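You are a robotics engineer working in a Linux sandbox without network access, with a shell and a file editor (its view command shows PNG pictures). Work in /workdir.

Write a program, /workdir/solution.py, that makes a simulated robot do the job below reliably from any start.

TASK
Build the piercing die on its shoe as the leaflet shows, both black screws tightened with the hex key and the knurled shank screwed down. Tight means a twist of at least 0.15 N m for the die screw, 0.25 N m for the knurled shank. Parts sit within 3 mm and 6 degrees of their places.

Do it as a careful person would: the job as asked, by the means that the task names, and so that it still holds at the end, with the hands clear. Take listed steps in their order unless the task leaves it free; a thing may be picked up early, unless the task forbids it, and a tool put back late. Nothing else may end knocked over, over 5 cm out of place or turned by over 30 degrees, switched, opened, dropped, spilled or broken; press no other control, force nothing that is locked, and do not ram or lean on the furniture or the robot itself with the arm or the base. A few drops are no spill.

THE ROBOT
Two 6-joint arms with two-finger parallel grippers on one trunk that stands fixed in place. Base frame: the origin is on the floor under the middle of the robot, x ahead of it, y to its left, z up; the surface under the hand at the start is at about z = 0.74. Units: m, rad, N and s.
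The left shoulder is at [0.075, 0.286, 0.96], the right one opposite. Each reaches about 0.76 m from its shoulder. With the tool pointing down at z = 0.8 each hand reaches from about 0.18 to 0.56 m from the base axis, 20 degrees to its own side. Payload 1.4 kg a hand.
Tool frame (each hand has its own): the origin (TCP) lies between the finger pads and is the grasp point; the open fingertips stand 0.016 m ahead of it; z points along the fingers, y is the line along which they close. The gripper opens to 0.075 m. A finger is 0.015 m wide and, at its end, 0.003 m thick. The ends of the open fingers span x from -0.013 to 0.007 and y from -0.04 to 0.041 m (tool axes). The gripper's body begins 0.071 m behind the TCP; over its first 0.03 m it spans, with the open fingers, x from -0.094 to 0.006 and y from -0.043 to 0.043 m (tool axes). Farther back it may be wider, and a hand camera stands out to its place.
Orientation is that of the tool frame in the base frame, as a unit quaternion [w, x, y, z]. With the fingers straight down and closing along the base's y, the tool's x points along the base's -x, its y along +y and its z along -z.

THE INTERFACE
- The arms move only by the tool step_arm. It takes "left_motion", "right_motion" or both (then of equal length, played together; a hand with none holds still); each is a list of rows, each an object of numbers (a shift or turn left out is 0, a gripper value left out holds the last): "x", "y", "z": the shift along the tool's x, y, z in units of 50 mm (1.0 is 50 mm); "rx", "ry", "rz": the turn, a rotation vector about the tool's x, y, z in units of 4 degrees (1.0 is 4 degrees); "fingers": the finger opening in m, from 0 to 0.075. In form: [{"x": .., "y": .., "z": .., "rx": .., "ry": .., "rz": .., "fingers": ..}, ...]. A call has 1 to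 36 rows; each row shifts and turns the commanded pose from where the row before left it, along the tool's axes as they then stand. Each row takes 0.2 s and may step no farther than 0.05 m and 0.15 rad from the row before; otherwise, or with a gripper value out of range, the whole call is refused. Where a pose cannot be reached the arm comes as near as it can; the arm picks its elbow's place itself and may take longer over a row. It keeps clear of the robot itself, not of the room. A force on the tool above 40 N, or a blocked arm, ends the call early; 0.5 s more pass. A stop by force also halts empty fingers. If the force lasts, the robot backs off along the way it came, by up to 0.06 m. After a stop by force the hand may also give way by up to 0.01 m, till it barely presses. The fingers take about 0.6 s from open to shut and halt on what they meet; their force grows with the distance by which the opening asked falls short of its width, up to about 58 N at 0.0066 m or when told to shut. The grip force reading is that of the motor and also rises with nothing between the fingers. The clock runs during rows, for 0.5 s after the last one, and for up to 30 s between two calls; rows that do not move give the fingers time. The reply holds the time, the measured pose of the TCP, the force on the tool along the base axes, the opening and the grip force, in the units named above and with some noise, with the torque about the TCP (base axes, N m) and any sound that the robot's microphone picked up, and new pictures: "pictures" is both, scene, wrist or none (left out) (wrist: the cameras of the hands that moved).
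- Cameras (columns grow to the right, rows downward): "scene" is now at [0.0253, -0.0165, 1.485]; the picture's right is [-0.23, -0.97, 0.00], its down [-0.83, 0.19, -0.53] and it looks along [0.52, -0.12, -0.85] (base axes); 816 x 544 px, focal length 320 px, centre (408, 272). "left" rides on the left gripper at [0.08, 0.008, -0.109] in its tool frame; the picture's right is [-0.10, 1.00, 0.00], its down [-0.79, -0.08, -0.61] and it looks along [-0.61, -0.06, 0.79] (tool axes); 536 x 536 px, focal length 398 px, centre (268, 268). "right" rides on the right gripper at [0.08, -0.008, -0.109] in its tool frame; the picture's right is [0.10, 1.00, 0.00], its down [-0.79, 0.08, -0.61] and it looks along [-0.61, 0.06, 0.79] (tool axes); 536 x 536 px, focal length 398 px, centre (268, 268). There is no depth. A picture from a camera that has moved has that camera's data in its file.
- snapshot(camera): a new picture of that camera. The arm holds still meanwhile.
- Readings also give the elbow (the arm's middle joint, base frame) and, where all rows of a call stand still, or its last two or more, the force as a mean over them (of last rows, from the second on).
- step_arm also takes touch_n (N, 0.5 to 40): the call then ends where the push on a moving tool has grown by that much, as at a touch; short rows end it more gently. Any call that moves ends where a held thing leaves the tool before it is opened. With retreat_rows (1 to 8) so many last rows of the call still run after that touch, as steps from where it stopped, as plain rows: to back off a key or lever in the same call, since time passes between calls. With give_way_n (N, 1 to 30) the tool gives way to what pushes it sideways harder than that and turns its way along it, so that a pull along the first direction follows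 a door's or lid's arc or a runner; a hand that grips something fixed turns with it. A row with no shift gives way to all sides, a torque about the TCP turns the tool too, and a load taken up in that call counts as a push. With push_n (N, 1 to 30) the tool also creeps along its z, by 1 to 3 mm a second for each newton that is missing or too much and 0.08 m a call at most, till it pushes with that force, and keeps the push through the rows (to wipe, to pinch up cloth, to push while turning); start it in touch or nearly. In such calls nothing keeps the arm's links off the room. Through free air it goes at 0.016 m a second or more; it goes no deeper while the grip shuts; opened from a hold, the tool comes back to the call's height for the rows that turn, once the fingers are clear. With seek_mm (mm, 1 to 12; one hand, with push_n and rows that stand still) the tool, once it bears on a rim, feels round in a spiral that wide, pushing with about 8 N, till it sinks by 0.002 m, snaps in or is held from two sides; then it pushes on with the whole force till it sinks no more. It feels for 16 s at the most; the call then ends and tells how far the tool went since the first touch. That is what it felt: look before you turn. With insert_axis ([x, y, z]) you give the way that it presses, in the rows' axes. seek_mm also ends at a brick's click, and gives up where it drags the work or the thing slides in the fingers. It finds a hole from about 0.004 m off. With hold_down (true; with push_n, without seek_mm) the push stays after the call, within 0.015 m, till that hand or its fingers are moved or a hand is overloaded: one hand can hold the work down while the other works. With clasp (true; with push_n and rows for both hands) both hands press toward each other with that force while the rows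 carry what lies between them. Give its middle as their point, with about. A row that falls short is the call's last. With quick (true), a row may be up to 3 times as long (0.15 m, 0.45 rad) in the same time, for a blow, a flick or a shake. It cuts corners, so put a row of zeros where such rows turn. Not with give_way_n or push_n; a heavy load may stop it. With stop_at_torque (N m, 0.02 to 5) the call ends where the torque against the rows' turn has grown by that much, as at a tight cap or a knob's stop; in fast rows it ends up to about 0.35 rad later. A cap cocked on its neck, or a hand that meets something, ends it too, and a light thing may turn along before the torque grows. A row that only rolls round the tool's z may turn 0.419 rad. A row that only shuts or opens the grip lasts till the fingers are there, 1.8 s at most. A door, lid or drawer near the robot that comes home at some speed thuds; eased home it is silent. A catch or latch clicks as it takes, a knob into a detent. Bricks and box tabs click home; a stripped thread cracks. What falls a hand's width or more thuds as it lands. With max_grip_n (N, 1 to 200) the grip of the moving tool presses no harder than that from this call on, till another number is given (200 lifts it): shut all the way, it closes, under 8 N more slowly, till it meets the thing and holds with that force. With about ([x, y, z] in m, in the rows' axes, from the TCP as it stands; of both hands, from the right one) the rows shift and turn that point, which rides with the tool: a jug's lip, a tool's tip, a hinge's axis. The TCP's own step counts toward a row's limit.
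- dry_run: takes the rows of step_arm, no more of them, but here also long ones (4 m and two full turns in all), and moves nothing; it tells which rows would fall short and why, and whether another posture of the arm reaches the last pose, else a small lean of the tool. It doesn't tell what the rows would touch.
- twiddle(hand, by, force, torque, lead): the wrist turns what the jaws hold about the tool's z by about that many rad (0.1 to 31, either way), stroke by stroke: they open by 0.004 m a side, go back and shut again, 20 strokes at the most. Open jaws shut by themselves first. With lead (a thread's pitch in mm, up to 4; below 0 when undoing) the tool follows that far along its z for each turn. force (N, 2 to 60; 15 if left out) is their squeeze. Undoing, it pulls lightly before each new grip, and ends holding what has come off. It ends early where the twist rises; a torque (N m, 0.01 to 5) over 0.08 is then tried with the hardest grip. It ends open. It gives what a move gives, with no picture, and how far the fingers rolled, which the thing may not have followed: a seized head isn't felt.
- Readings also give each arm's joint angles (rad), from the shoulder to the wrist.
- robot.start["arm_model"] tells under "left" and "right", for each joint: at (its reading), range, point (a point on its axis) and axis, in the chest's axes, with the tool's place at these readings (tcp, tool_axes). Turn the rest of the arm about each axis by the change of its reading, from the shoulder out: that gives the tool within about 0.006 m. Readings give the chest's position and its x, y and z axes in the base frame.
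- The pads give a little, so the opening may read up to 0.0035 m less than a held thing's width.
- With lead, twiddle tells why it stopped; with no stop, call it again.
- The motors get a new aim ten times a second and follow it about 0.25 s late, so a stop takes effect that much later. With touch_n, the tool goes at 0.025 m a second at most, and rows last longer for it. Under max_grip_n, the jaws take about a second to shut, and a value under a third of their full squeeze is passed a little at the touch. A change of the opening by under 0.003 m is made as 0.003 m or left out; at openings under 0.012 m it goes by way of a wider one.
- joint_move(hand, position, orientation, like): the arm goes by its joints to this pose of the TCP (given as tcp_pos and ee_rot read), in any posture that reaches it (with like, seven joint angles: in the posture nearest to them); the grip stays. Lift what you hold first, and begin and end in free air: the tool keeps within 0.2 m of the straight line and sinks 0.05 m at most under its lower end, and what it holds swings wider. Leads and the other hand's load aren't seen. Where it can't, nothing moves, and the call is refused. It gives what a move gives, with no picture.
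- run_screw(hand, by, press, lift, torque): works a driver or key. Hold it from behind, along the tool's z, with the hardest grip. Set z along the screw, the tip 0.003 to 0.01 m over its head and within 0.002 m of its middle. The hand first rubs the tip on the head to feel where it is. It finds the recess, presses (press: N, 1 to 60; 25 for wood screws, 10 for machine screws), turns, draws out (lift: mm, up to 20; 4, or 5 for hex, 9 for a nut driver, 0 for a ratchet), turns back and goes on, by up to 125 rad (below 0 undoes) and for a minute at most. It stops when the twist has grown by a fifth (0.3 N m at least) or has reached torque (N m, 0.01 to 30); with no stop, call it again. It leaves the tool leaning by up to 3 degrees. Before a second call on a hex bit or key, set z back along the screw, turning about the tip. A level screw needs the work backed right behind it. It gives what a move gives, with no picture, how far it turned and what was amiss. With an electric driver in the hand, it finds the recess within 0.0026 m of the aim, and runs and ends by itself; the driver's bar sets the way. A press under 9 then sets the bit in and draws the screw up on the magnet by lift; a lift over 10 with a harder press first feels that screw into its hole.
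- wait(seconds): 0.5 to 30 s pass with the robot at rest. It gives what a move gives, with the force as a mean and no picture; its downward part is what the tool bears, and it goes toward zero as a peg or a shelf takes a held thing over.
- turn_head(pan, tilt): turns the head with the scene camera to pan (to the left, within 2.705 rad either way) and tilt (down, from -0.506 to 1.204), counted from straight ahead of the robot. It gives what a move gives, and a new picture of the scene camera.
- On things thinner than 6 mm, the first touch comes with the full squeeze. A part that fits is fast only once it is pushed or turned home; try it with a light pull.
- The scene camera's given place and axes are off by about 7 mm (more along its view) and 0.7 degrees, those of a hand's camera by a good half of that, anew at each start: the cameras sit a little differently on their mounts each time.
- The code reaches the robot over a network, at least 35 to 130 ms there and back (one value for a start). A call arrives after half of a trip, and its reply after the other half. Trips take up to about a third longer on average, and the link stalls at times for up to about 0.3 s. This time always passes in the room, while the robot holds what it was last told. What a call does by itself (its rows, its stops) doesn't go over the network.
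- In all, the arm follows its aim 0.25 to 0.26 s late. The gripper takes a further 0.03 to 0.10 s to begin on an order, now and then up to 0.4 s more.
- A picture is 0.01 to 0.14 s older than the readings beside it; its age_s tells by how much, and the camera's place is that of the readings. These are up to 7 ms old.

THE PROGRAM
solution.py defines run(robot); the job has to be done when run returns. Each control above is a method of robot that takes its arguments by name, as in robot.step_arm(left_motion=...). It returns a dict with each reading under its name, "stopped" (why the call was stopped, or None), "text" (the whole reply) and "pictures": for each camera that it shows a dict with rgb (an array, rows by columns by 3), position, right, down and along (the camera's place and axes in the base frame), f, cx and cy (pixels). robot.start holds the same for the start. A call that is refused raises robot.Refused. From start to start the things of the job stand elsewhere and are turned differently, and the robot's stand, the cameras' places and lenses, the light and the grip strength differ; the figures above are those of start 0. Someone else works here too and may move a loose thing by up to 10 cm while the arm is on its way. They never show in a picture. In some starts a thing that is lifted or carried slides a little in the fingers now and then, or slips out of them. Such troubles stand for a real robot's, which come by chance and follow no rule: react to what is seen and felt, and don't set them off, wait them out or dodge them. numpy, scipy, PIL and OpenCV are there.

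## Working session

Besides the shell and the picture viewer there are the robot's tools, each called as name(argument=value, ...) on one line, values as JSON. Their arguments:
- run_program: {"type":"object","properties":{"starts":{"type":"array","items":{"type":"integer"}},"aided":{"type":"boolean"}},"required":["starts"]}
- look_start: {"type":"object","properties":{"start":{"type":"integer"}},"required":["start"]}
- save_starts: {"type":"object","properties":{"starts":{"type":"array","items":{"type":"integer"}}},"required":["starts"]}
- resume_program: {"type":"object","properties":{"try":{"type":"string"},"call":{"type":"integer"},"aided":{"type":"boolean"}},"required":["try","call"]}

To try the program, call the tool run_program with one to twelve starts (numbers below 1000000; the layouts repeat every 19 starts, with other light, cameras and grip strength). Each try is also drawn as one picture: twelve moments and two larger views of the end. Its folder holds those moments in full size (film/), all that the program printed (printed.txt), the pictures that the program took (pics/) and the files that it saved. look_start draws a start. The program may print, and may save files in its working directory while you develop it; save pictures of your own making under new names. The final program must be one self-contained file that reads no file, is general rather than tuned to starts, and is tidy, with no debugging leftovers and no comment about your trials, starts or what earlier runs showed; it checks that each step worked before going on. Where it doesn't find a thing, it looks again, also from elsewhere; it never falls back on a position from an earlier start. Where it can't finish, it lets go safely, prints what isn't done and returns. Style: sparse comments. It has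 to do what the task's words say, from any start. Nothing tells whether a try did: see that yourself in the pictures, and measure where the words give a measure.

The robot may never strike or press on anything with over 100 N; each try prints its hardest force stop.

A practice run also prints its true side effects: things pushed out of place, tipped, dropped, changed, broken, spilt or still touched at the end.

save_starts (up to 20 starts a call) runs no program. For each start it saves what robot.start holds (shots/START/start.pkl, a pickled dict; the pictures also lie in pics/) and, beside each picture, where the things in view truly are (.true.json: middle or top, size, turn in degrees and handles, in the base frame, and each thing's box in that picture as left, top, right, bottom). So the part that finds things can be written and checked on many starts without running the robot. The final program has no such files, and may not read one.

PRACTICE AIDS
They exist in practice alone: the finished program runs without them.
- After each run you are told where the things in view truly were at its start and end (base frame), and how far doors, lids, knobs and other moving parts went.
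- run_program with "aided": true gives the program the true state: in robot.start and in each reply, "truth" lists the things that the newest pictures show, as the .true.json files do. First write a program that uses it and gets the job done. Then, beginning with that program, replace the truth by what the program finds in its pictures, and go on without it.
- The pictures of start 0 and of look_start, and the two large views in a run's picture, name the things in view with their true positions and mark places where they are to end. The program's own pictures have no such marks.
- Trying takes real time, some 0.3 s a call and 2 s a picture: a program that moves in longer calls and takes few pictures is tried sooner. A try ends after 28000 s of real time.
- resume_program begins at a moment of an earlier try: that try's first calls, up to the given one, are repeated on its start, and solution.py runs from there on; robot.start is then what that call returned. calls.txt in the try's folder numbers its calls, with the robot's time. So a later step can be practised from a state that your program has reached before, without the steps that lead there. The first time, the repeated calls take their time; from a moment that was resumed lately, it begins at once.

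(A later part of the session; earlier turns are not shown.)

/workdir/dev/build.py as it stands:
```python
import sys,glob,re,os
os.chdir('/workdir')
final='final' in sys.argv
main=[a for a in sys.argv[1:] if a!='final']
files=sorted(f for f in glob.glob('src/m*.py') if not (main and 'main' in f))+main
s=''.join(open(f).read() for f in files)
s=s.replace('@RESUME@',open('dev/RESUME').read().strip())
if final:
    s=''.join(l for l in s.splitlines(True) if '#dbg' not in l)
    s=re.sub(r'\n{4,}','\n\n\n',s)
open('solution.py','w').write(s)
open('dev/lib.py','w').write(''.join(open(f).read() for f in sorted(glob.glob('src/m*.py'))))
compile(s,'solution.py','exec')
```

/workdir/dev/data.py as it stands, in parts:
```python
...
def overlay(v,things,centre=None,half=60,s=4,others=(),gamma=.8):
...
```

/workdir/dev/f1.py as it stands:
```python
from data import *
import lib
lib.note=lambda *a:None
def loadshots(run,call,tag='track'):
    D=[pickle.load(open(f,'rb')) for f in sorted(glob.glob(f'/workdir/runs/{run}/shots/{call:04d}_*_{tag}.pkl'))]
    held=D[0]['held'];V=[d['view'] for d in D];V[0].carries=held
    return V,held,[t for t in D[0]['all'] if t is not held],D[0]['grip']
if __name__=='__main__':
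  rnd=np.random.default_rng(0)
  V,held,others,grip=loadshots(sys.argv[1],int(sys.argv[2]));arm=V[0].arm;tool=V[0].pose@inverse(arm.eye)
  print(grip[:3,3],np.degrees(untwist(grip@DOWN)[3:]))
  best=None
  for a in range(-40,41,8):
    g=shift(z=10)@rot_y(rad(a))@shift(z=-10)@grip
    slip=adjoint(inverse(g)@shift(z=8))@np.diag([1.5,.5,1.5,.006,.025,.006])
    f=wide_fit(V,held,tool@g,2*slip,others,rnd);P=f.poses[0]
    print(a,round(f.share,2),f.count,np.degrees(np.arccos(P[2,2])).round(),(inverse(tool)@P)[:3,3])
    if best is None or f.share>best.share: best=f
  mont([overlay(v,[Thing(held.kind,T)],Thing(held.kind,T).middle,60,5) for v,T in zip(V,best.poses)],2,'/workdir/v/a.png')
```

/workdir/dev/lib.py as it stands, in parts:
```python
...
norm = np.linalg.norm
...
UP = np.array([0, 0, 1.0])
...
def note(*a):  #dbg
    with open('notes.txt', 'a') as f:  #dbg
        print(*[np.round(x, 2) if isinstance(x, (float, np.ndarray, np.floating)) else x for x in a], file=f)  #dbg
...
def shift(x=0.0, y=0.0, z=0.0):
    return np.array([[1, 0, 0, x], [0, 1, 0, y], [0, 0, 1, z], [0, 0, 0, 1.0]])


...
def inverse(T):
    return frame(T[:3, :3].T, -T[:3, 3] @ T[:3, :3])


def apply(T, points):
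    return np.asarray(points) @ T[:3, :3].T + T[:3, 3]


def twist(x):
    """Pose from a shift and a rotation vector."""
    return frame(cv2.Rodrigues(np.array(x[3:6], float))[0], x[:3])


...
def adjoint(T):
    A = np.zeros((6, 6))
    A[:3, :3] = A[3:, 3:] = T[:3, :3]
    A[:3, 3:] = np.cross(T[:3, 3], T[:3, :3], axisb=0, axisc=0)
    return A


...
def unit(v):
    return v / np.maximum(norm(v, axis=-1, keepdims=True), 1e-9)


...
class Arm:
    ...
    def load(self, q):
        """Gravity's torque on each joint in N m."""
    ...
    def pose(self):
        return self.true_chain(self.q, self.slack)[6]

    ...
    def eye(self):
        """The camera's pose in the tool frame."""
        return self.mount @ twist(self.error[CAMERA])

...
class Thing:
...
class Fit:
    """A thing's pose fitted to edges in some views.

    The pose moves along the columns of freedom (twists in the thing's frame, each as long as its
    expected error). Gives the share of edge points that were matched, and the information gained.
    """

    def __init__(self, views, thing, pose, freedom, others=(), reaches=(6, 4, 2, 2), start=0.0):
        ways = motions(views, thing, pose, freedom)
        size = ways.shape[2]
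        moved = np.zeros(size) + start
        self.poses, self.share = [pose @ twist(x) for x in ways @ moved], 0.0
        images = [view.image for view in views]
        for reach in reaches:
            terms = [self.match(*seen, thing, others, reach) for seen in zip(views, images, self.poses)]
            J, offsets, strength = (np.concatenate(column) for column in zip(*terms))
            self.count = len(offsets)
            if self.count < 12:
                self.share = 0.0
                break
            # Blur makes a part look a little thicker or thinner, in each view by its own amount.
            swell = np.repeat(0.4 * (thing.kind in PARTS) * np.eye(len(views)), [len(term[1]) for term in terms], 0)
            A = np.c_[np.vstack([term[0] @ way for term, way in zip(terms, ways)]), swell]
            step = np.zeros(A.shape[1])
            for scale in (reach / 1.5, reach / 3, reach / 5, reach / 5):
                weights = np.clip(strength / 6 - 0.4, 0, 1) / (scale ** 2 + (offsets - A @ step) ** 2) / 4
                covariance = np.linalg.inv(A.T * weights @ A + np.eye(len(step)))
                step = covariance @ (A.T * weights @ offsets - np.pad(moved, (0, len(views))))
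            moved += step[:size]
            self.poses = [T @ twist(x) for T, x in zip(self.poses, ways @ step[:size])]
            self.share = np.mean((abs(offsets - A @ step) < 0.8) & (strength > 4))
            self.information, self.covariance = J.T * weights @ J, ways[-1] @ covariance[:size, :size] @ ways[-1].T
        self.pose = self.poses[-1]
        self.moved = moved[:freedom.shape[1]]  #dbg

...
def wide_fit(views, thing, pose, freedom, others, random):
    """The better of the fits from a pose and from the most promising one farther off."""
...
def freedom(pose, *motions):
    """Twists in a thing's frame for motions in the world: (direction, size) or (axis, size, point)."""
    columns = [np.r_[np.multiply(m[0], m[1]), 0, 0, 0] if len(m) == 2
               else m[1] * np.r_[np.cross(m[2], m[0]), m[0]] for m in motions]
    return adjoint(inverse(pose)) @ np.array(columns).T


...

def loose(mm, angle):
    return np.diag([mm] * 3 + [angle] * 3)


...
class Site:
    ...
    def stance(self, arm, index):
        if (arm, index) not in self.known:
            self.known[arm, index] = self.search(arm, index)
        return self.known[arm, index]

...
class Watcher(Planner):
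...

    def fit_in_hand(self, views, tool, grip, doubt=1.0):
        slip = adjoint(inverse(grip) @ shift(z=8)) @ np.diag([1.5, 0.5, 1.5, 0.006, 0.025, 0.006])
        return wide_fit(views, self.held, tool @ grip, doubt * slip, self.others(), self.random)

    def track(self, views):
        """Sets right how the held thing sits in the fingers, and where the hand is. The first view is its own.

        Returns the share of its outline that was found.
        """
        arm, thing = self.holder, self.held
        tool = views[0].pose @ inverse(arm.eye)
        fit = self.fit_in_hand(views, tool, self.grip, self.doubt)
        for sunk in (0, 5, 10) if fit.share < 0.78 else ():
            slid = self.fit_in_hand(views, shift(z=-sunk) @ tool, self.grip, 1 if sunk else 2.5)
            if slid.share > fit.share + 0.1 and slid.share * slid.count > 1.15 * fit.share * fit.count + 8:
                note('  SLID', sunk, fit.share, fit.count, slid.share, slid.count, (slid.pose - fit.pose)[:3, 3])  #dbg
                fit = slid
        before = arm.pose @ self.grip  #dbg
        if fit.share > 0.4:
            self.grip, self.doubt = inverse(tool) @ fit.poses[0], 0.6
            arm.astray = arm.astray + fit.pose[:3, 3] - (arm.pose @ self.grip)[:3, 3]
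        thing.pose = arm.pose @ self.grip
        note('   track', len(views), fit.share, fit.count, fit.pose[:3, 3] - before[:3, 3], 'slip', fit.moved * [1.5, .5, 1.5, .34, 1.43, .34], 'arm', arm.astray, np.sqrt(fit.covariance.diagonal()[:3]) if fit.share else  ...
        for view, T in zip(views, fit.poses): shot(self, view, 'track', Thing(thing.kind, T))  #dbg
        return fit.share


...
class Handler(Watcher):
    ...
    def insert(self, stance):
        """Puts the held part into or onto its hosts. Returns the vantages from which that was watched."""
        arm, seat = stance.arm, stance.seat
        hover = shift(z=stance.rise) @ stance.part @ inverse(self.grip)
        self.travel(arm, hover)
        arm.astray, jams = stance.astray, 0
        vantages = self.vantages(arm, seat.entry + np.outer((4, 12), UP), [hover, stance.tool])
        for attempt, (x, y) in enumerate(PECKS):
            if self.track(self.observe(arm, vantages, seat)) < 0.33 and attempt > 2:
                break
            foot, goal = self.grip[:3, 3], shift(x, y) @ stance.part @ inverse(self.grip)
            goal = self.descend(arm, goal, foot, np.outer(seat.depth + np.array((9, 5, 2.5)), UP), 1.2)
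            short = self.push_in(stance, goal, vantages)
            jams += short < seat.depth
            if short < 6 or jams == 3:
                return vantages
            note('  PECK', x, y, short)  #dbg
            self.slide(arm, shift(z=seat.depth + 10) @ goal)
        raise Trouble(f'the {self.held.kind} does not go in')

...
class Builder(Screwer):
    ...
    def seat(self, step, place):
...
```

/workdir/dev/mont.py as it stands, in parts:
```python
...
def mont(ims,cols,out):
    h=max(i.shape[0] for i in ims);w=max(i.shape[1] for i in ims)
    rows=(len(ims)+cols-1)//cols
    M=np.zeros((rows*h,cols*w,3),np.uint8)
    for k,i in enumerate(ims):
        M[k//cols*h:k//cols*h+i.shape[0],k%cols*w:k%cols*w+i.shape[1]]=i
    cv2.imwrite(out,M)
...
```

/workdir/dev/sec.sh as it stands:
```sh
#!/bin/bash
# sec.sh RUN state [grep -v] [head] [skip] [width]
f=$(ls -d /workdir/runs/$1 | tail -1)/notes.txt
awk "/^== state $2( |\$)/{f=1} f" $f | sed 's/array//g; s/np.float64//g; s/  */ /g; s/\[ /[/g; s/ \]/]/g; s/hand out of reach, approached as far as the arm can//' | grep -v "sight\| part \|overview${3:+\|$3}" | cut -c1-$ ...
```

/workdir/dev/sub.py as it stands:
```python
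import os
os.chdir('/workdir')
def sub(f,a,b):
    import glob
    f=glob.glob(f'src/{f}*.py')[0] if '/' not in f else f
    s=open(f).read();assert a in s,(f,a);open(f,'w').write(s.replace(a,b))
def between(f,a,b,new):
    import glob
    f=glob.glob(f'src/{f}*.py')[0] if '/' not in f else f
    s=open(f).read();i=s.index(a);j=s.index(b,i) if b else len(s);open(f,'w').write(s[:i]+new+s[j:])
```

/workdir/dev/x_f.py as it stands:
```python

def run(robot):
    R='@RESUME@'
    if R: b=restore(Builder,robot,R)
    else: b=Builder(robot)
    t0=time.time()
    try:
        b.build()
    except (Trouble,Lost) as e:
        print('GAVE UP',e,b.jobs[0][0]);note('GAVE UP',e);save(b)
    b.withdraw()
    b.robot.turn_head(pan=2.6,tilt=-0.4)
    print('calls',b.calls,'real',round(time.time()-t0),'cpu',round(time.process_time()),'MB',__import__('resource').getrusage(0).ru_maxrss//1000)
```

View /workdir/v/a.png

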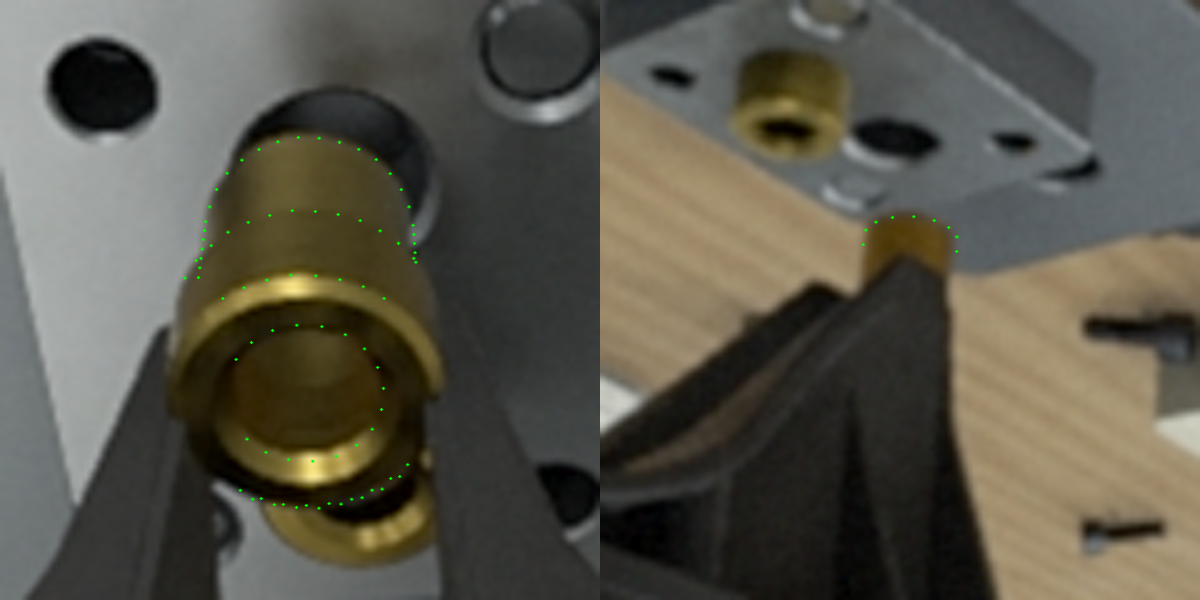

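```bash
cd /workdir/dev && cat > f3.py <<'EOF'
from f1 import *
import re
# all first track shots with more than one view: grid search of the slip
rnd=np.random.default_rng(0);out=[]
for d in sorted(glob.glob('/workdir/runs/'+sys.argv[1])):
    run=d.split('/')[-1]
    calls=sorted({int(f.split('/')[-1][:4]) for f in glob.glob(d+'/shots/*_track.pkl')})
    for c in calls:
        D=pickle.load(open(sorted(glob.glob(f'{d}/shots/{c:04d}_*_track.pkl'))[0],'rb'))
        if D['held'].kind=='key': continue
        V,held,others,grip=loadshots(run,c);arm=V[0].arm;tool=V[0].pose@inverse(arm.eye)
        for v in V[1:]: v.carries=None
        def fit(g,k=1):
            slip=adjoint(inverse(g)@shift(z=8))@np.diag([1.5,.5,1.5,.006,.025,.006])
            return Fit(V,held,tool@g,k*slip,others,(4,3,2,2))
        f0=fit(grip,.5)
        R=[(fit(shift(x,0,z)@grip),x,z) for x,z in product(range(-9,10,3),repeat=2) if 2<np.hypot(x,z)<10] if f0.share<.78 else []
        if R:
            f,x,z=max(R,key=lambda r:r[0].share*r[0].count**.5)
            dv=(inverse(tool)@f.poses[0]-inverse(tool)@f0.poses[0])[:3,3]
            if norm(dv)>1.5 and f.share*f.count**.5>1.05*f0.share*f0.count**.5: print(run,c,held.kind,len(V),f'{f0.share:.2f} {f0.count} -> {f.share:.2f} {f.count}',dv.round(1),round(f.share*f.count**.5/max(f0.share*f0.count**.5,1e-3),2),flush=True)
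        out.append(f0.share)
print(len(out),np.mean(np.array(out)<.78))
EOF
export OMP_NUM_THREADS=1 OPENBLAS_NUM_THREADS=1; (timeout 550 python f3.py '060*' > /tmp/a.txt 2>&1 &) ; timeout 540 python f3.py '059*' > /tmp/b.txt 2>&1; sleep 10; cat /tmp/a.txt /tmp/b.txt; grep -h SLID ../runs/05[5-9]*/notes.txt ../runs/060*/notes.txt | head -30
```

```text
060_start24 226 pin 2 0.00 8 -> 0.38 16 [ 9.9 -0.2 -2.2] 1500.0
060_start24 339 button 2 0.53 58 -> 0.66 58 [ 2.9 -0.1 -4.9] 1.23
060_start24 1060 pillar 2 0.41 116 -> 0.53 127 [ 7.9  0.1 -1.1] 1.33
060_start24 1235 pillar 3 0.74 187 -> 0.81 182 [ 0.6  0.1 -4.4] 1.09
060_start24 1525 bush 2 0.53 152 -> 0.63 143 [ 0.8 -0.2 -1.4] 1.16
060_start32 325 button 2 0.46 103 -> 0.62 94 [ 1.4  0.2 -4.2] 1.29
060_start32 335 button 2 0.61 71 -> 0.61 98 [ 0.4  0.2 -3.2] 1.19
060_start32 451 screw 1 0.68 40 -> 0.80 44 [-2.5 -0.5  4.6] 1.24
060_start32 1454 spring 2 0.62 108 -> 0.71 112 [ 1.9 -0.   3.1] 1.16
060_start38 1970 spring 2 0.52 114 -> 0.62 109 [ 2.2 -0.2 -4.3] 1.18
060_start44 378 button 2 0.67 54 -> 0.72 58 [ 0.9 -0.   1.5] 1.13
060_start44 415 screw 2 0.51 47 -> 0.66 41 [ 2.4 -0.2 -3.7] 1.2
060_start44 1534 bush 2 0.55 175 -> 0.62 173 [-2.8  0.3  4. ] 1.13
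060_start49 237 pin 1 0.74 19 -> 0.79 19 [-1.5  0.2  1.8] 1.07
060_start49 1376 spring 2 0.62 96 -> 0.71 101 [2.4 0.  2.7] 1.17
060_start49 1399 spring 2 0.61 99 -> 0.65 98 [ 0.8 -0.1 -2.1] 1.07
060_start53 405 button 2 0.48 58 -> 0.63 60 [ 0.9 -0.1 -1.9] 1.33
060_start53 431 button 2 0.55 105 -> 0.58 114 [-2.2 -0.2  3.4] 1.09
060_start53 524 screw 2 0.57 74 -> 0.59 83 [-3.3 -0.3  6.6] 1.1
060_start53 1569 spring 2 0.60 103 -> 0.66 100 [-0.3  0.  -3.2] 1.08
060_start54 340 button 2 0.51 96 -> 0.63 93 [ 1.5  0.3 -3.6] 1.22
060_start54 349 button 2 0.49 70 -> 0.54 93 [ 1.  0. -4.] 1.28
060_start56 424 screw 1 0.75 40 -> 0.78 41 [ 2.9  0.5 -5.1] 1.05
181 0.6077348066298343
059_start22 347 button 2 0.64 55 -> 0.69 52 [ 2.7 -0.1 -4. ] 1.06
059_start22 424 screw 2 0.56 77 -> 0.63 75 [-4.4  0.6  6.5] 1.11
059_start22 952 pillar 2 0.77 79 -> 0.75 101 [-1.2 -0.1 -2.4] 1.1
059_start22 967 pillar 2 0.74 76 -> 0.72 90 [-2.1 -0.  -3.3] 1.07
059_start22 973 pillar 2 0.62 113 -> 0.70 128 [4.  0.  5.7] 1.19
059_start22 990 pillar 2 0.61 114 -> 0.68 131 [ 4.3 -0.   6.4] 1.2
059_start22 1001 pillar 2 0.75 75 -> 0.72 90 [-4.6  0.  -6.2] 1.06
059_start23 455 screw 2 0.57 63 -> 0.68 72 [-4.8 -0.4  6.5] 1.27
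059_start23 1459 spring 2 0.55 98 -> 0.60 93 [-2.9 -0.3 -1.8] 1.06
059_start24 400 screw 2 0.56 41 -> 0.60 42 [ 3.  -0.3 -6.1] 1.07
059_start28 442 screw 3 0.64 39 -> 0.72 43 [-1.2 -0.   1.8] 1.18
059_start28 1966 spring 2 0.62 112 -> 0.69 113 [-0.5 -0.   2. ] 1.13
059_start28 2081 bush 2 0.57 135 -> 0.62 135 [ 1.9 -0.1 -1.5] 1.09
059_start28 2121 bush 2 0.55 195 -> 0.71 190 [-1.6  0.2  1.9] 1.27
059_start31 306 button 2 0.58 77 -> 0.60 85 [ 3.3 -0.  -6. ] 1.08
059_start31 341 button 2 0.62 66 -> 0.66 68 [ 2.4 -0.1 -3.5] 1.08
059_start31 368 screw 3 0.64 92 -> 0.67 95 [ 1.   0.1 -1.6] 1.07
059_start31 404 screw 1 0.50 30 -> 0.66 29 [ 2.1  0.1 -3.9] 1.29
059_start31 1320 pillar 2 0.69 170 -> 0.78 183 [ 5.2 -0.1  9.8] 1.17
059_start31 1332 pillar 2 0.78 154 -> 0.76 178 [ 4.7 -0.   8.1] 1.05
059_start31 1407 spring 2 0.69 112 -> 0.76 105 [-1.1 -0.  -3.8] 1.07
059_start32 318 button 2 0.57 111 -> 0.65 106 [-0.8 -0.  -1.5] 1.12
059_start32 443 screw 1 0.74 43 -> 0.83 41 [-1.8 -0.3  3.1] 1.09
059_start49 230 pin 1 0.65 20 -> 0.75 20 [-1.4  0.1  1.9] 1.15
059_start49 259 pin 2 0.76 29 -> 0.87 30 [ 3.2  0.1 -4.2] 1.16
059_start49 334 button 2 0.55 116 -> 0.65 117 [ 0.6 -0.2 -1.4] 1.18
059_start49 395 screw 2 0.56 32 -> 0.77 30 [ 1.4 -0.  -2. ] 1.32
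059_start49 463 screw 3 0.51 75 -> 0.62 76 [-5.2  0.7  7. ] 1.23
059_start67 529 screw 2 0.58 64 -> 0.60 78 [-3.1 -0.3  7.1] 1.15
164 0.6402439024390244
  SLID 0 0.47 176 0.89 168 [-7.8  9.1 -3.3]
  SLID 0 0.39 168 0.9 164 [-16.6   18.25  -4.13]
  SLID 0 0.2 207 0.96 68 [-0.25  1.04  3.53]
  SLID 0 0.23 297 0.84 180 [ 0.02  6.06 -3.4 ]
  SLID 0 0.16 188 0.75 250 [ 1.47 -0.19  3.21]
  SLID 10 0.21 243 0.33 263 [ 1.2  -1.05 -4.07]
  SLID 0 0.18 210 0.54 198 [ 0.86  0.85 11.22]
  SLID 0 0.64 197 0.88 200 [ 3.03  0.72 -3.27]
  SLID 0 0.35 169 0.86 172 [ 0.97  1.09 -1.3 ]
  SLID 0 0.59 133 0.79 128 [-0.64  2.21 -0.73]
  SLID 0 0.77 267 0.89 281 [ 0.01 -1.41  0.04]
  SLID 0 0.56 170 0.77 154 [-5.53 -0.98  4.58]
  SLID 0 0.53 94 0.85 94 [-14.92  -2.64 -10.74]
  SLID 0 0.72 171 0.89 171 [ 0.05 -1.42  0.76]
  SLID 0 0.69 211 0.92 208 [ 1.37 -2.59  2.58]
  SLID 0 0.42 98 0.64 95 [-1.97  0.91  0.24]
  SLID 0 0.37 131 0.5 132 [-0.06  0.32  0.06]
  SLID 0 0.66 151 0.84 146 [ 1.13 -3.44 -0.7 ]
  SLID 0 0.41 229 0.94 228 [-16.93 -17.99 -13.54]
  SLID 0 0.44 216 0.89 228 [-5.44 -5.44  1.42]
```

```bash
cd /workdir && PYTHONPATH=dev python - <<'EOF'
from sub import *
sub('m4_', '''            self.share = np.mean((abs(offsets - A @ step) < 0.8) & (strength > 4))
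''', '''            self.matched = (abs(offsets - A @ step) < 0.8) & (strength > 4)
            self.share, self.sizes = self.matched.mean(), [len(term[1]) for term in terms]
''')
EOF
python dev/build.py dev/x_common.py dev/x_f.py; cd dev; cat > f4.py <<'EOF'
from f1 import *
import re
out=[];ims=[]
def obs(f):
    if not f.share: return 0,0
    m=f.matched[f.sizes[0]:];return m.sum(),len(m)
for d in sorted(glob.glob('/workdir/runs/'+sys.argv[1])):
    run=d.split('/')[-1]
    calls=sorted({int(f.split('/')[-1][:4]) for f in glob.glob(d+'/shots/*_track.pkl')})
    for c in calls:
        D=pickle.load(open(sorted(glob.glob(f'{d}/shots/{c:04d}_*_track.pkl'))[0],'rb'))
        if D['held'].kind=='key': continue
        V,held,others,grip=loadshots(run,c);arm=V[0].arm;tool=V[0].pose@inverse(arm.eye)
        if len(V)<2: continue
        for v in V[1:]: v.carries=None
        def fit(g,k=1):
            slip=adjoint(inverse(g)@shift(z=8))@np.diag([1.5,.5,1.5,.006,.025,.006])
            return Fit(V,held,tool@g,k*slip,others,(3,2,2))
        f0=fit(grip,.5);m0,n0=obs(f0)
        ray=unit((apply(grip,UP*held.shape.height/2)-arm.eye[:3,3])*(1,0,1))
        out.append((m0,n0))
        if n0>=5 and m0<.55*n0:
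            R=[(fit(shift(*t*ray)@grip,.5),t) for t in (-8,-6,-4,-2,2,4,6,8)]
            f,t=max(R,key=lambda r:2*obs(r[0])[0]-obs(r[0])[1]*.5-abs(r[1])/4);m,n=obs(f)
            dv=(inverse(tool)@f.poses[0]-inverse(tool)@f0.poses[0])[:3,3]
            good=n and m/n>m0/n0+.25 and m>m0+2
            print(run,c,held.kind,len(V),f'{f0.share:.2f} {m0}/{n0} -> {f.share:.2f} {m}/{n}',dv.round(1),'*' if good else '',flush=True)
            if good: ims+=[overlay(V[1],[Thing(held.kind,F.poses[1])],F.poses[1][:3,3],36,5,others+list(V[1].screens)) for F in (f0,f)]
o=np.array(out);print(len(o),np.percentile(o[:,1],[5,25,50,75]),np.percentile((o[:,0]/np.maximum(o[:,1],1))[o[:,1]>4],[5,10,25,50,75]))
mont(ims[:16],4,sys.argv[2])
EOF
export OMP_NUM_THREADS=1 OPENBLAS_NUM_THREADS=1; (timeout 550 python f4.py '060*' /workdir/v/a.png > /tmp/a.txt 2>&1 &) ; timeout 540 python f4.py '05[79]*' /workdir/v/b.png > /tmp/b.txt 2>&1; sleep 3; cat /tmp/a.txt /tmp/b.txt
```

```text
060_start24 294 block 2 0.74 71/134 -> 0.79 80/130 [ 0.4 -0.  -0.6] 
060_start24 1060 pillar 2 0.43 6/45 -> 0.39 8/44 [ 2.1  0.  -3.5] 
060_start24 1525 bush 2 0.53 21/40 -> 0.57 19/32 [ 1.  -0.1 -1.3] 
060_start32 325 button 2 0.46 5/19 -> 0.48 12/16 [ 2.5  0.1 -3.6] *
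060_start32 335 button 2 0.57 2/7 -> 0.69 6/6 [ 0.9  0.1 -1.3] *
060_start32 1632 bush 2 0.55 20/44 -> 0.52 21/44 [ 1.7 -0.  -2.3] 
060_start38 273 block 2 0.74 40/89 -> 0.67 44/96 [-0.7  0.1  0.9] 
060_start38 306 button 2 0.51 16/41 -> 0.55 25/39 [-0.7  0.1  1.5] *
060_start38 345 button 2 0.55 4/16 -> 0.53 13/14 [ 1.4  0.  -3. ] *
060_start38 1970 spring 2 0.54 19/47 -> 0.51 20/46 [-0.4  0.1  1.2] 
060_start38 2180 bush 2 0.64 12/36 -> 0.59 14/36 [ 0.8 -0.1 -0.8] 
060_start49 333 button 2 0.52 24/46 -> 0.50 26/47 [ 0.5 -0.1 -0.9] 
060_start49 366 button 2 0.60 7/15 -> 0.56 8/18 [-0.7  0.   1.3] 
060_start49 397 screw 2 0.74 4/8 -> 0.68 10/10 [-2.1  0.1  3. ] *
060_start49 1376 spring 2 0.61 13/28 -> 0.61 18/29 [-1.3  0.2  2.9] 
060_start49 1399 spring 2 0.57 11/30 -> 0.51 19/31 [-3.8 -0.1  4.8] 
060_start49 1500 bush 2 0.62 8/30 -> 0.64 33/54 [-2.4  0.3  3.9] *
060_start53 333 block 2 0.66 54/111 -> 0.66 59/112 [ 0.9 -0.1 -1.2] 
060_start53 442 button 2 0.68 3/7 -> 0.67 8/9 [ 0.8  0.  -1.2] *
060_start53 470 screw 3 0.57 28/52 -> 0.60 31/50 [ 0.6  0.  -1. ] 
060_start53 1569 spring 2 0.57 18/36 -> 0.62 20/36 [ 0.6 -0.1 -1.3] 
060_start54 308 button 2 0.62 9/21 -> 0.59 12/18 [ 0.7  0.  -1.2] 
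060_start54 340 button 2 0.50 6/13 -> 0.49 9/11 [ 1.8  0.2 -3.6] *
060_start56 259 block 2 0.79 39/71 -> 0.80 46/74 [-0.2  0.   0.2] 
060_start56 1600 bush 2 0.69 17/39 -> 0.69 22/43 [-0.5  0.   0.7] 
171 [ 7. 21. 38. 81.] [0.41 0.47 0.61 0.73 0.84]
057_start12 267 block 2 0.70 59/115 -> 0.73 70/118 [-0.8  0.1  1. ] 
057_start12 1606 spring 2 0.46 21/41 -> 0.52 25/41 [-0.9 -0.   2.3] 
057_start12 1697 bush 2 0.58 19/38 -> 0.48 27/39 [ 2.4 -0.  -3.4] 
057_start17 273 block 2 0.80 45/83 -> 0.78 53/95 [-0.9  0.1  1.2] 
057_start17 1259 bush 2 0.50 21/43 -> 0.53 22/44 [ 1.  -0.1 -1.3] 
057_start21 219 pin 2 0.68 6/14 -> 0.79 10/13 [ 1.5  0.1 -3. ] *
057_start21 252 block 2 0.73 47/95 -> 0.70 53/92 [-0.9  0.1  1.2] 
057_start21 284 button 2 0.59 15/31 -> 0.67 19/30 [ 0.9  0.1 -1.7] 
057_start21 319 button 3 0.51 50/106 -> 0.60 63/110 [-3.1 -0.2  4.4] 
057_start21 369 screw 3 0.52 34/69 -> 0.55 41/73 [-1.5 -0.   2.7] 
057_start27 1648 spring 2 0.55 19/43 -> 0.63 25/42 [ 1.2 -0.1 -2.2] 
057_start27 1755 bush 2 0.57 19/39 -> 0.57 20/39 [ 1.  -0.  -1.2] 
057_start27 1799 bush 2 0.60 22/43 -> 0.58 24/43 [ 1.  -0.  -1.3] 
057_start30 470 pin 2 0.62 7/19 -> 0.63 12/20 [ 2.5 -0.2 -4.9] 
057_start30 1125 pin 3 0.41 25/52 -> 0.48 33/57 [ 0.5 -0.1 -0.9] 
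057_start30 1140 pin 3 0.31 10/32 -> 0.43 16/35 [ 2.  -0.  -3.4] 
057_start30 1171 block 2 0.71 71/145 -> 0.74 81/144 [ 0.3 -0.  -0.5] 
057_start30 1256 block 2 0.12 20/124 -> 0.12 21/122 [ 4.1  0.2 -7.2] 
057_start30 1272 block 2 0.10 13/126 -> 0.15 29/125 [ 4.   0.1 -7.6] 
057_start30 1287 block 2 0.14 16/123 -> 0.14 26/121 [-3.4  0.   5.3] 
057_start30 1365 block 2 0.31 39/116 -> 0.31 42/117 [-0.9  0.   1.4] 
057_start30 1381 block 2 0.17 16/103 -> 0.17 17/103 [-2.2  0.   3.3] 
057_start30 1398 block 2 0.18 21/111 -> 0.19 21/115 [-3.1 -0.1  5.3] 
057_start30 1465 block 2 0.69 59/137 -> 0.69 67/137 [ 0.5 -0.1 -0.6] 
057_start30 1560 block 2 0.69 53/116 -> 0.64 54/118 [-1.8  0.   2.6] 
057_start30 1576 block 2 0.18 21/93 -> 0.23 31/95 [-2.2  0.   3.3] 
057_start30 1592 block 2 0.21 24/95 -> 0.20 31/101 [ 4.4 -0.2 -6.3] 
057_start30 1609 block 2 0.18 24/97 -> 0.21 29/96 [-1.9 -0.1  3.5] 
057_start30 1689 block 2 0.19 21/48 -> 0.19 25/48 [-1.1 -0.1  1.4] 
057_start30 1694 block 2 0.15 7/46 -> 0.15 15/52 [-3.8  0.1  5.4] 
057_start33 360 screw 3 0.58 17/33 -> 0.57 23/39 [-2.9  0.2  4.8] 
057_start48 196 pin 2 0.78 7/14 -> 0.87 10/15 [-0.6  0.   1.2] 
057_start7 246 pin 2 0.57 6/17 -> 0.69 11/18 [-0.9 -0.1  1.6] *
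057_start7 293 block 2 0.75 44/95 -> 0.77 53/100 [-0.2  0.   0.3] 
057_start7 302 block 2 0.76 40/81 -> 0.70 36/79 [ 0.5 -0.  -0.6] 
057_start7 556 screw 2 0.55 11/23 -> 0.41 12/20 [ 3.2  0.  -7.4] 
057_start7 1553 spring 2 0.50 18/41 -> 0.52 22/43 [-1.2  0.3  3. ] 
057_start7 1602 spring 2 0.63 17/47 -> 0.69 28/48 [-0.8  0.1  1.7] 
057_start7 1662 plate 2 0.78 53/106 -> 0.77 55/110 [-0.1  0.   0.1] 
057_start7 1688 bush 2 0.60 12/34 -> 0.52 23/32 [ 0.9  0.1 -1.4] *
057_start7 1727 bush 2 0.59 18/42 -> 0.66 22/44 [-0.9  0.1  1.3] 
059_start22 273 block 2 0.78 50/97 -> 0.79 56/97 [-0.2  0.   0.2] 
059_start23 1406 spring 2 0.71 24/44 -> 0.72 28/41 [ 0.5  0.  -1.3] 
059_start23 1459 spring 2 0.55 19/43 -> 0.55 24/41 [ 1.   0.1 -2.6] 
059_start24 316 button 2 0.51 4/12 -> 0.62 12/12 [ 0.6 -0.  -1. ] *
059_start24 355 button 3 0.48 36/74 -> 0.54 45/74 [ 0.9  0.1 -1.5] 
059_start28 2081 bush 2 0.56 11/23 -> 0.40 18/23 [ 2.6  0.  -3.8] *
059_start31 261 block 2 0.76 60/112 -> 0.72 61/113 [-0.5  0.   0.6] 
059_start31 295 button 2 0.54 15/36 -> 0.54 22/38 [ 0.8 -0.  -1.3] 
059_start31 331 button 2 0.62 9/24 -> 0.59 17/23 [ 0.9  0.1 -1.4] *
059_start31 341 button 2 0.62 0/7 -> 0.62 6/8 [ 1.9 -0.  -2.8] *
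059_start31 1639 bush 2 0.50 13/37 -> 0.55 21/35 [ 0.7 -0.  -1.3] 
059_start32 318 button 2 0.59 13/25 -> 0.59 14/25 [ 0.5  0.  -0.7] 
059_start49 334 button 2 0.53 19/40 -> 0.56 25/40 [ 1.3 -0.3 -2.4] 
059_start49 463 screw 3 0.54 10/22 -> 0.53 21/30 [ 2.1  0.1 -3.3] 
059_start67 328 block 2 0.63 48/109 -> 0.68 62/110 [-0.6  0.   0.7] 
059_start67 1357 spring 2 0.75 24/45 -> 0.69 25/45 [-0.5  0.   1.2] 
059_start67 1410 spring 2 0.51 25/49 -> 0.44 28/49 [-0.5 -0.1  1.3] 
059_start67 1553 bush 2 0.59 22/43 -> 0.51 23/44 [ 1.9  0.  -2.6] 
059_start67 1696 shank 3 0.66 78/142 -> 0.77 101/138 [ 0.6 -0.1 -1.1] 
317 [ 4.8 21.  42.  83. ] [0.35 0.46 0.59 0.71 0.82]
```

View /workdir/v/a.png

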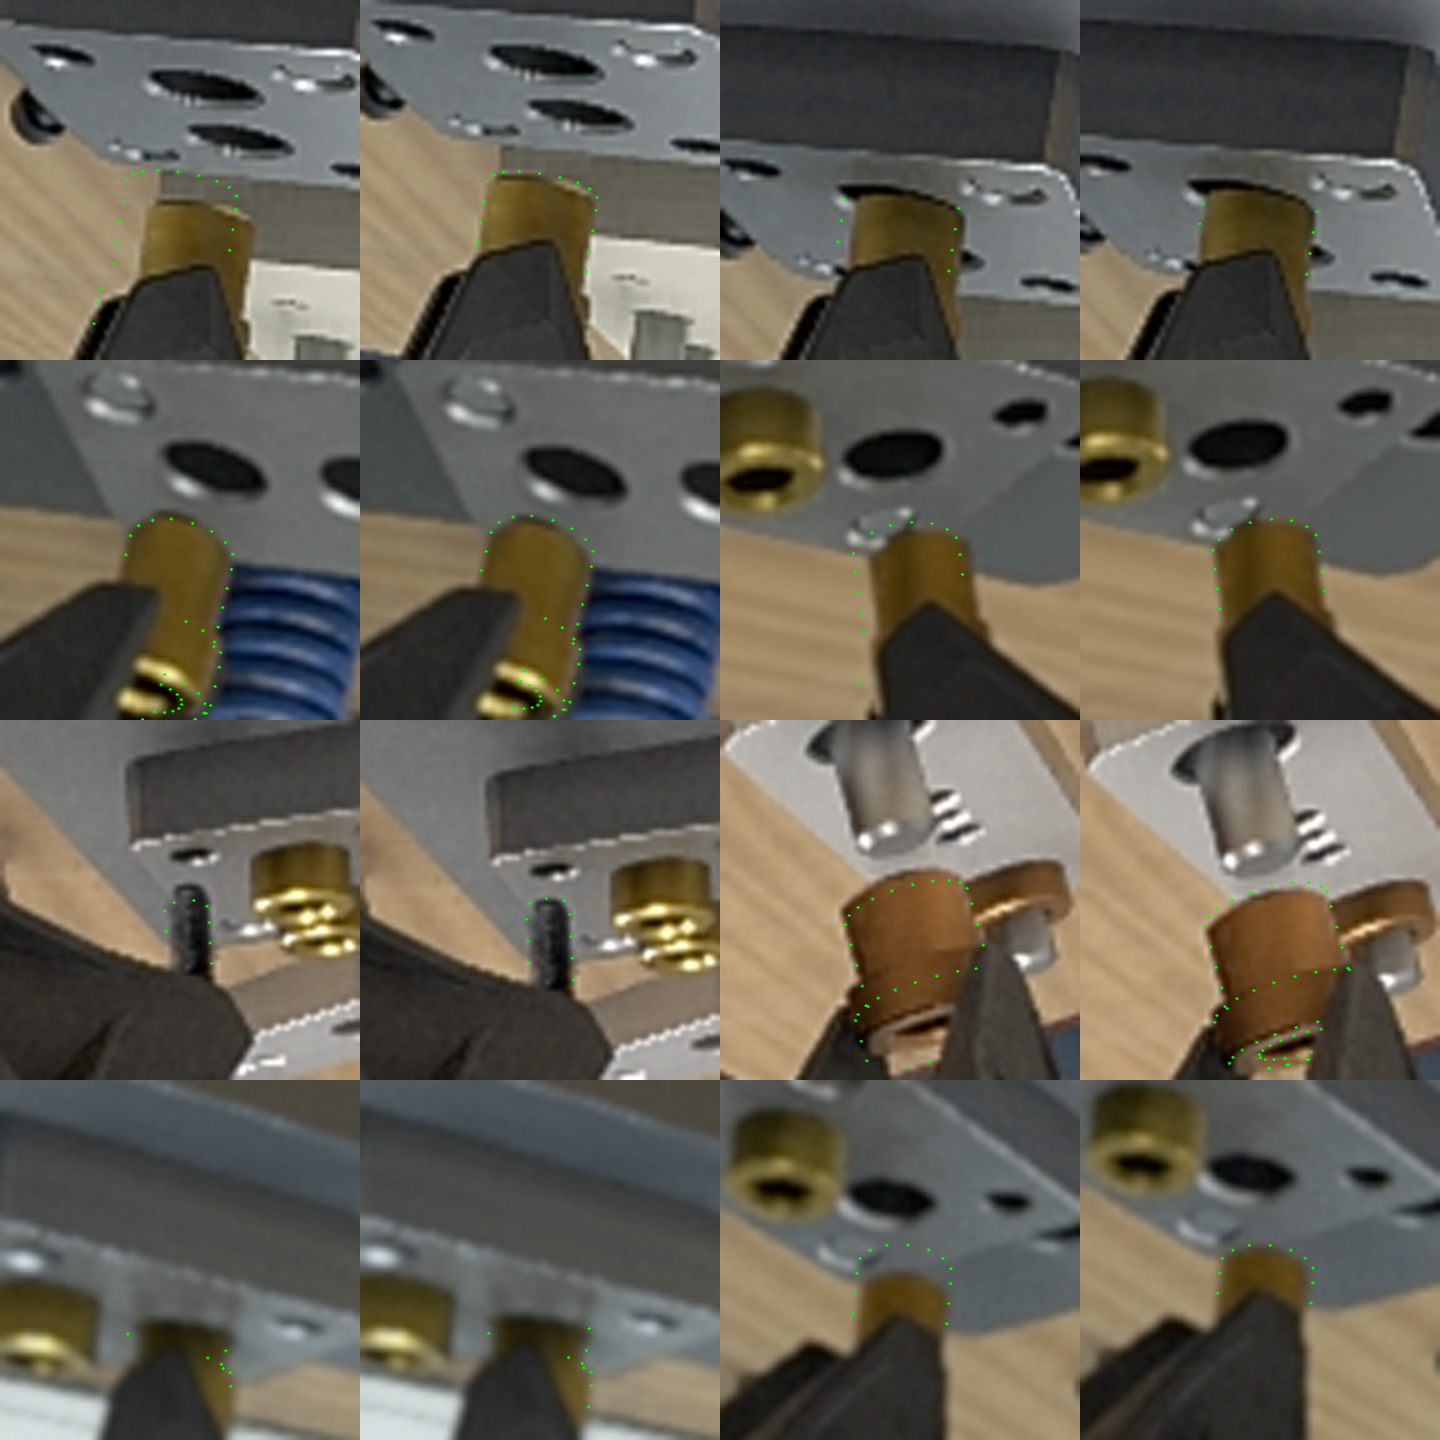

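```bash
cd /workdir && PYTHONPATH=dev python - <<'EOF'
from sub import *
sub('m4_', '''            self.matched = (abs(offsets - A @ step) < 0.8) & (strength > 4)
            self.share, self.sizes = self.matched.mean(), [len(term[1]) for term in terms]
''', '''            matched = (abs(offsets - A @ step) < 0.8) & (strength > 4)
            later = matched[len(terms[0][1]):]
            self.share, self.support = matched.mean(), later.sum() / (len(later) + 5)
''')
sub('m4_', '''        self.poses, self.share = [pose @ twist(x) for x in ways @ moved], 0.0''', '''        self.poses, self.share, self.support = [pose @ twist(x) for x in ways @ moved], 0.0, 0.0''')
sub('m4_', '''                self.share = 0.0
''', '''                self.share = self.support = 0.0
''')
sub('m4_', '''    expected error). Gives the share of edge points that were matched, and the information gained.
''', '''    expected error). Gives the share of edge points that were matched, the support that the views
    after the first one lend, and the information gained.
''')
sub('m4_', '''        self.pose = self.poses[-1]
''', '''        self.pose, self.plays = self.poses[-1], moved[freedom.shape[1]:]
''')
between('m8_', "    def fit_in_hand(", "    def track(", '''    def fit_in_hand(self, views, tool, grip, doubt=1.0):
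        return wide_fit(views, self.held, tool @ grip, doubt * slipping(grip), self.others(), self.random)

    def settle_depth(self, views, tool, fit):
        """Lets the other hand's views choose among the places on the line of sight of the hand's own camera."""
        grip = inverse(tool) @ fit.poses[0]
        ray = unit((apply(grip, UP * self.held.shape.height / 2) - self.holder.eye[:3, 3]) * (1, 0, 1))
        rivals = [Fit(views, self.held, tool @ shift(*depth * ray) @ grip, slipping(grip) / 2, self.others(), (3, 2, 2),
                      np.r_[np.zeros(6), fit.plays]) for depth in (-2, 2, -4, 4, -6, 6)]
        best = max(rivals, key=lambda rival: rival.support * (rival.share > 0.42))
        if best.share > 0.42 and best.support > fit.support + 0.18: note('  DEPTH', fit.share, fit.support, best.share, best.support, (best.pose - fit.pose)[:3, 3])  #dbg
        return best if best.share > 0.42 and best.support > fit.support + 0.18 else fit

''')
sub('m8_', '''        before = arm.pose @ self.grip  #dbg
''', '''        if fit.support < 0.5 and len(views) > 1:
            fit = self.settle_depth(views, tool, fit)
        before = arm.pose @ self.grip  #dbg
''')
sub('m4_', '''def loose(mm, angle):''', '''def slipping(grip):
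    """The ways in which a held thing may sit otherwise in the fingers."""
    return adjoint(inverse(grip) @ shift(z=8)) @ np.diag([1.5, 0.5, 1.5, 0.006, 0.025, 0.006])


def loose(mm, angle):''')
sub('m8_', "if short < 6 or jams == 3:", "if short < min(6, seat.depth - stance.drop - 7) or jams == 3:")
EOF
python dev/build.py dev/x_common.py dev/x_f.py; dev/sec.sh 060_start24 1032 'wide \|settle\|host' 75 1 190
```

```text
== state 1032 fit a pillar
pillar plan left 0.83 1.28 tilt 32 [-4.56 0. 65.12] drop 0 [439.18 226.37 61.] to [407.83 -162.33 5.5]
 spot pillar q 1.37 0.75 share 0.83 109 [1. -3.5 0.] [-0.8 0.79 -0.4 -0.01]
 miss [0.15 0.39 0.61]
 grip 15.0 16.0 [0.04 -0.02 0.68 -0.23 0.17 -0.1]
 vantages 100 [(321, -142, 26)] barred 0
 track 2 0.81 110 [-0.94 3.02 0.67] slip [3.56 -0.09 -1.11 -0.14 -1.34 0.08] arm [0.16 1.03 1.55] [0.42 0.35 0.66]
 blocked [-20.73 31.75 -27.13] [0. 0. 28.5] [-1.6 0.9 9.8]
TROUBLE the left hand lands on something
 vantages 100 [(286, -131, 15)] barred 0
 track 2 0.44 116 [-2.08 -0.93 0.24] slip [1.62 -0.7 -1.36 0.05 1.11 -0.05] arm [-0.89 -0.47 0.29] [0.65 0.35 0.78]
 miss [-1.53 -0.67 0.36]
 miss [0.13 -0.27 -1.12]
 down -0.4 -1 [1.92 4.53] F [-0.1 1. 3.] 1.0
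 inspect pillar 0.17 182 [-0.34 -0.05 -0.31] -0.04 [0.17, 0.18, 0.16, 0.15, 0.19, 0.2] (([3.82, -56.37, 0.]), -90.0, 0)
DOUBT
sweep 6 4 0 0
 inspect pillar 0.13 320 [0.11 0.16 1.07] 0.02 [0.13, 0.16, 0.15, 0.15, 0.15, 0.16] (([3.82, -56.37, 0.]), -90.0, 0)
DOUBT
LOST the pillar is not in its place
sweep 70 8 0 0
pillar plan right 1.35 1.35 tilt 48 [-7.17 0. 100.48] drop 0 [440.34 176.37 61.] to [407.83 -162.33 5.5]
 spot pillar q 2.25 0.76 share 0.82 85 [1. 0. 0.] [-0.14 0.12 0.11 0.07]
 miss [-1. 1.07 0.71]
 grip 15.1 16.0 [0.42 -0.99 0.4 -0.16 0.21 0.02]
 vantages 100 [(283, 68, 28), (304, 138, 24)] barred 1
 track 3 0.78 245 [0.36 -4.43 -0.17] slip [0.17 0.19 0.17 0.05 1.43 -0.07] arm [0.38 -2.08 0.1] [0.45 0.24 0.32]
 blocked [-0.25 -13.07 -8.57] [0. 0. 24.5] [-1.9 0.8 8.8]
TROUBLE the right hand lands on something
 lag right [4.32 -1.39 -0.25] [4.03 0.45 -0.55] None
 vantages 100 [(281, 98, 18), (350, 173, 31)] barred 1
 SLID 0 0.41 229 0.94 228 [-16.93 -17.99 -13.54]
 track 3 0.94 228 [-17.59 -18.39 -12.52] slip [5.39 -0.07 2.36 -0.16 5.21 0.18] arm [0.2 0.5 0.83] [0.32 0.29 0.34]
 miss [0.95 0.43 0.81]
 down 10.74 1.8 [2.95 6.54] F [-0.5 0.2 4.3] -0.1
 SLID 0 0.44 216 0.89 228 [-5.44 -5.44 1.42]
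 track 3 0.89 228 [-14.61 -14.58 2.06] slip [-0.59 0.04 0.41 0.09 4.68 -0.19] arm [-0.33 1.45 2.65] [0.33 0.39 0.53]
 foot [-5.61 -4.62 -0.94]
 PECK 0.0 0.0 inf
 track 3 0.88 239 [-1.22 -0.61 -1.67] slip [-1.79 -0.12 -1.34 -0.03 0.11 0.11] arm [-1.3 1.01 -0.37] [0.33 0.39 0.5]
 miss [-0.02 -0.92 0.09]
 down -5.18 -1 [-4.74 -2.82] F [-1.6 -2.6 1.8] 0.8
 inspect pillar 0.9 199 [-0.78 -0.09 0.64] 0.11 [0.9, 0.72, 0.69, 0.69, 0.63, 0.63] (([2.66, -6.37, 0.]), -88.0, 0)
pillar plan left 0.77 2.13 tilt 64 [-9.23 0. 61.17] drop 0 [568.5 338.31 8.] to [407.83 -162.33 5.5]
 spot pillar q 1.9 0.98 share 0.7 136 [-2. 7. 0.] [-0.33 0.09 0.03 0.36]
 miss [-0.06 0.27 -0.77]
 grip 15.2 16.0 [0.9 -0.79 -0.83 -0.16 0.25 -0.21]
 lag left [6.31 -1.37 -1.92] [7.22 -1.18 -1.75] None
 vantages 100 [(407, 176, 24), (270, -95, 15)] barred 1
 track 3 0.76 186 [-0.01 -0.42 -3.97] slip [2.48 0.03 1.47 0.04 -0.16 -0.06] arm [-0.19 -0.18 -1.1] [0.42 0.39 0.38]
 miss [-0.19 -0.23 0.07]
 down -5.3 -1 [-4.19 4.27] F [-7.9 11.1 7.7] -0.1
 inspect pillar 0.79 198 [0. 0.41 -1.41] -0.01 [0.79, 0.75, 0.72, 0.67, 0.7, 0.67] (([0.17, -5.67, -0.5]), -98.0, 180)
== state 1253 fit a pillar
pillar plan left 0.51 0.66 tilt 16 [-3.71 0. 57.06] drop 0 [440.34 176.37 61.] to [406.17 -46.34 5.5]
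 spot pillar q 1.38 0.75 share 0.71 103 [-0.5 -1.5 0.] [-0.28 0.28 0.03 -0.1]
 miss [-0.47 0.25 -0.58]
 grip 15.1 16.0 [-0.65 0.14 -0.53 -0.12 0.08 0.]
 vantages 100 [(311, -133, 26)] barred 0
 track 2 0.79 84 [-1.71 -0.21 1.11] slip [-0.73 -0.24 -2.54 0.06 0.47 -0.01] arm [-1.22 -0.27 -1.53] [0.4 0.34 0.42]
 miss [0.57 -0.58 1.16]
 down 0.11 -1 [-2.8 1.64] F [-1.5 0.4 0.4] -1.8
 inspect pillar 0.71 161 [-0.12 0.41 -1.96] -0.09 [0.71, 0.65, 0.67, 0.65, 0.65, 0.6] (([1.83, -5.66, -0.5]), -88.0, 0)
== state 1287 fit a spring
spring plan right 0.43 0.46 tilt 8 [-3.39 0. 42.55] drop 0 [436.58 -523.93 25.] to [407.83 -162.33 25.]
 spot spring q 1.59 1.0 share 0.73 106 [1. 0. 0.] [-0.18 0.3 0.09 -0.01]
 miss [0.47 0.43 -1.07]
 grip 31.1 32.0 [-0.14 -1.77 -0.37 -0.28 0.1 -0.04]
 vantages 100 [(299, 118, 17)] barred 0
 track 2 0.68 102 [-1.28 0.32 1.3] slip [-0.94 -0.1 -1.46 -0.09 0.51 -0.01] arm [-1.68 0.25 -0.25] [0.37 0.35 0.46]
 miss [0.51 -0.4 -0.49]
 down 1.43 -1 [-1.15 0.33] F [0.5 -0.2 6.5] -0.6
 inspect spring 0.71 135 [0.14 0.12 0.54] -0.23 [0.71, 0.8, 0.69, 0.53, 0.56, 0.45] (([0.17, -5.67, 0.]), -101.0, 0)
== state 1335 fit a spring
spring plan right 0.43 0.59 tilt -8 [3.02 0. 42.68] drop 0 [285.53 -243.63 25.] to [406.17 -46.34 25.]
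```

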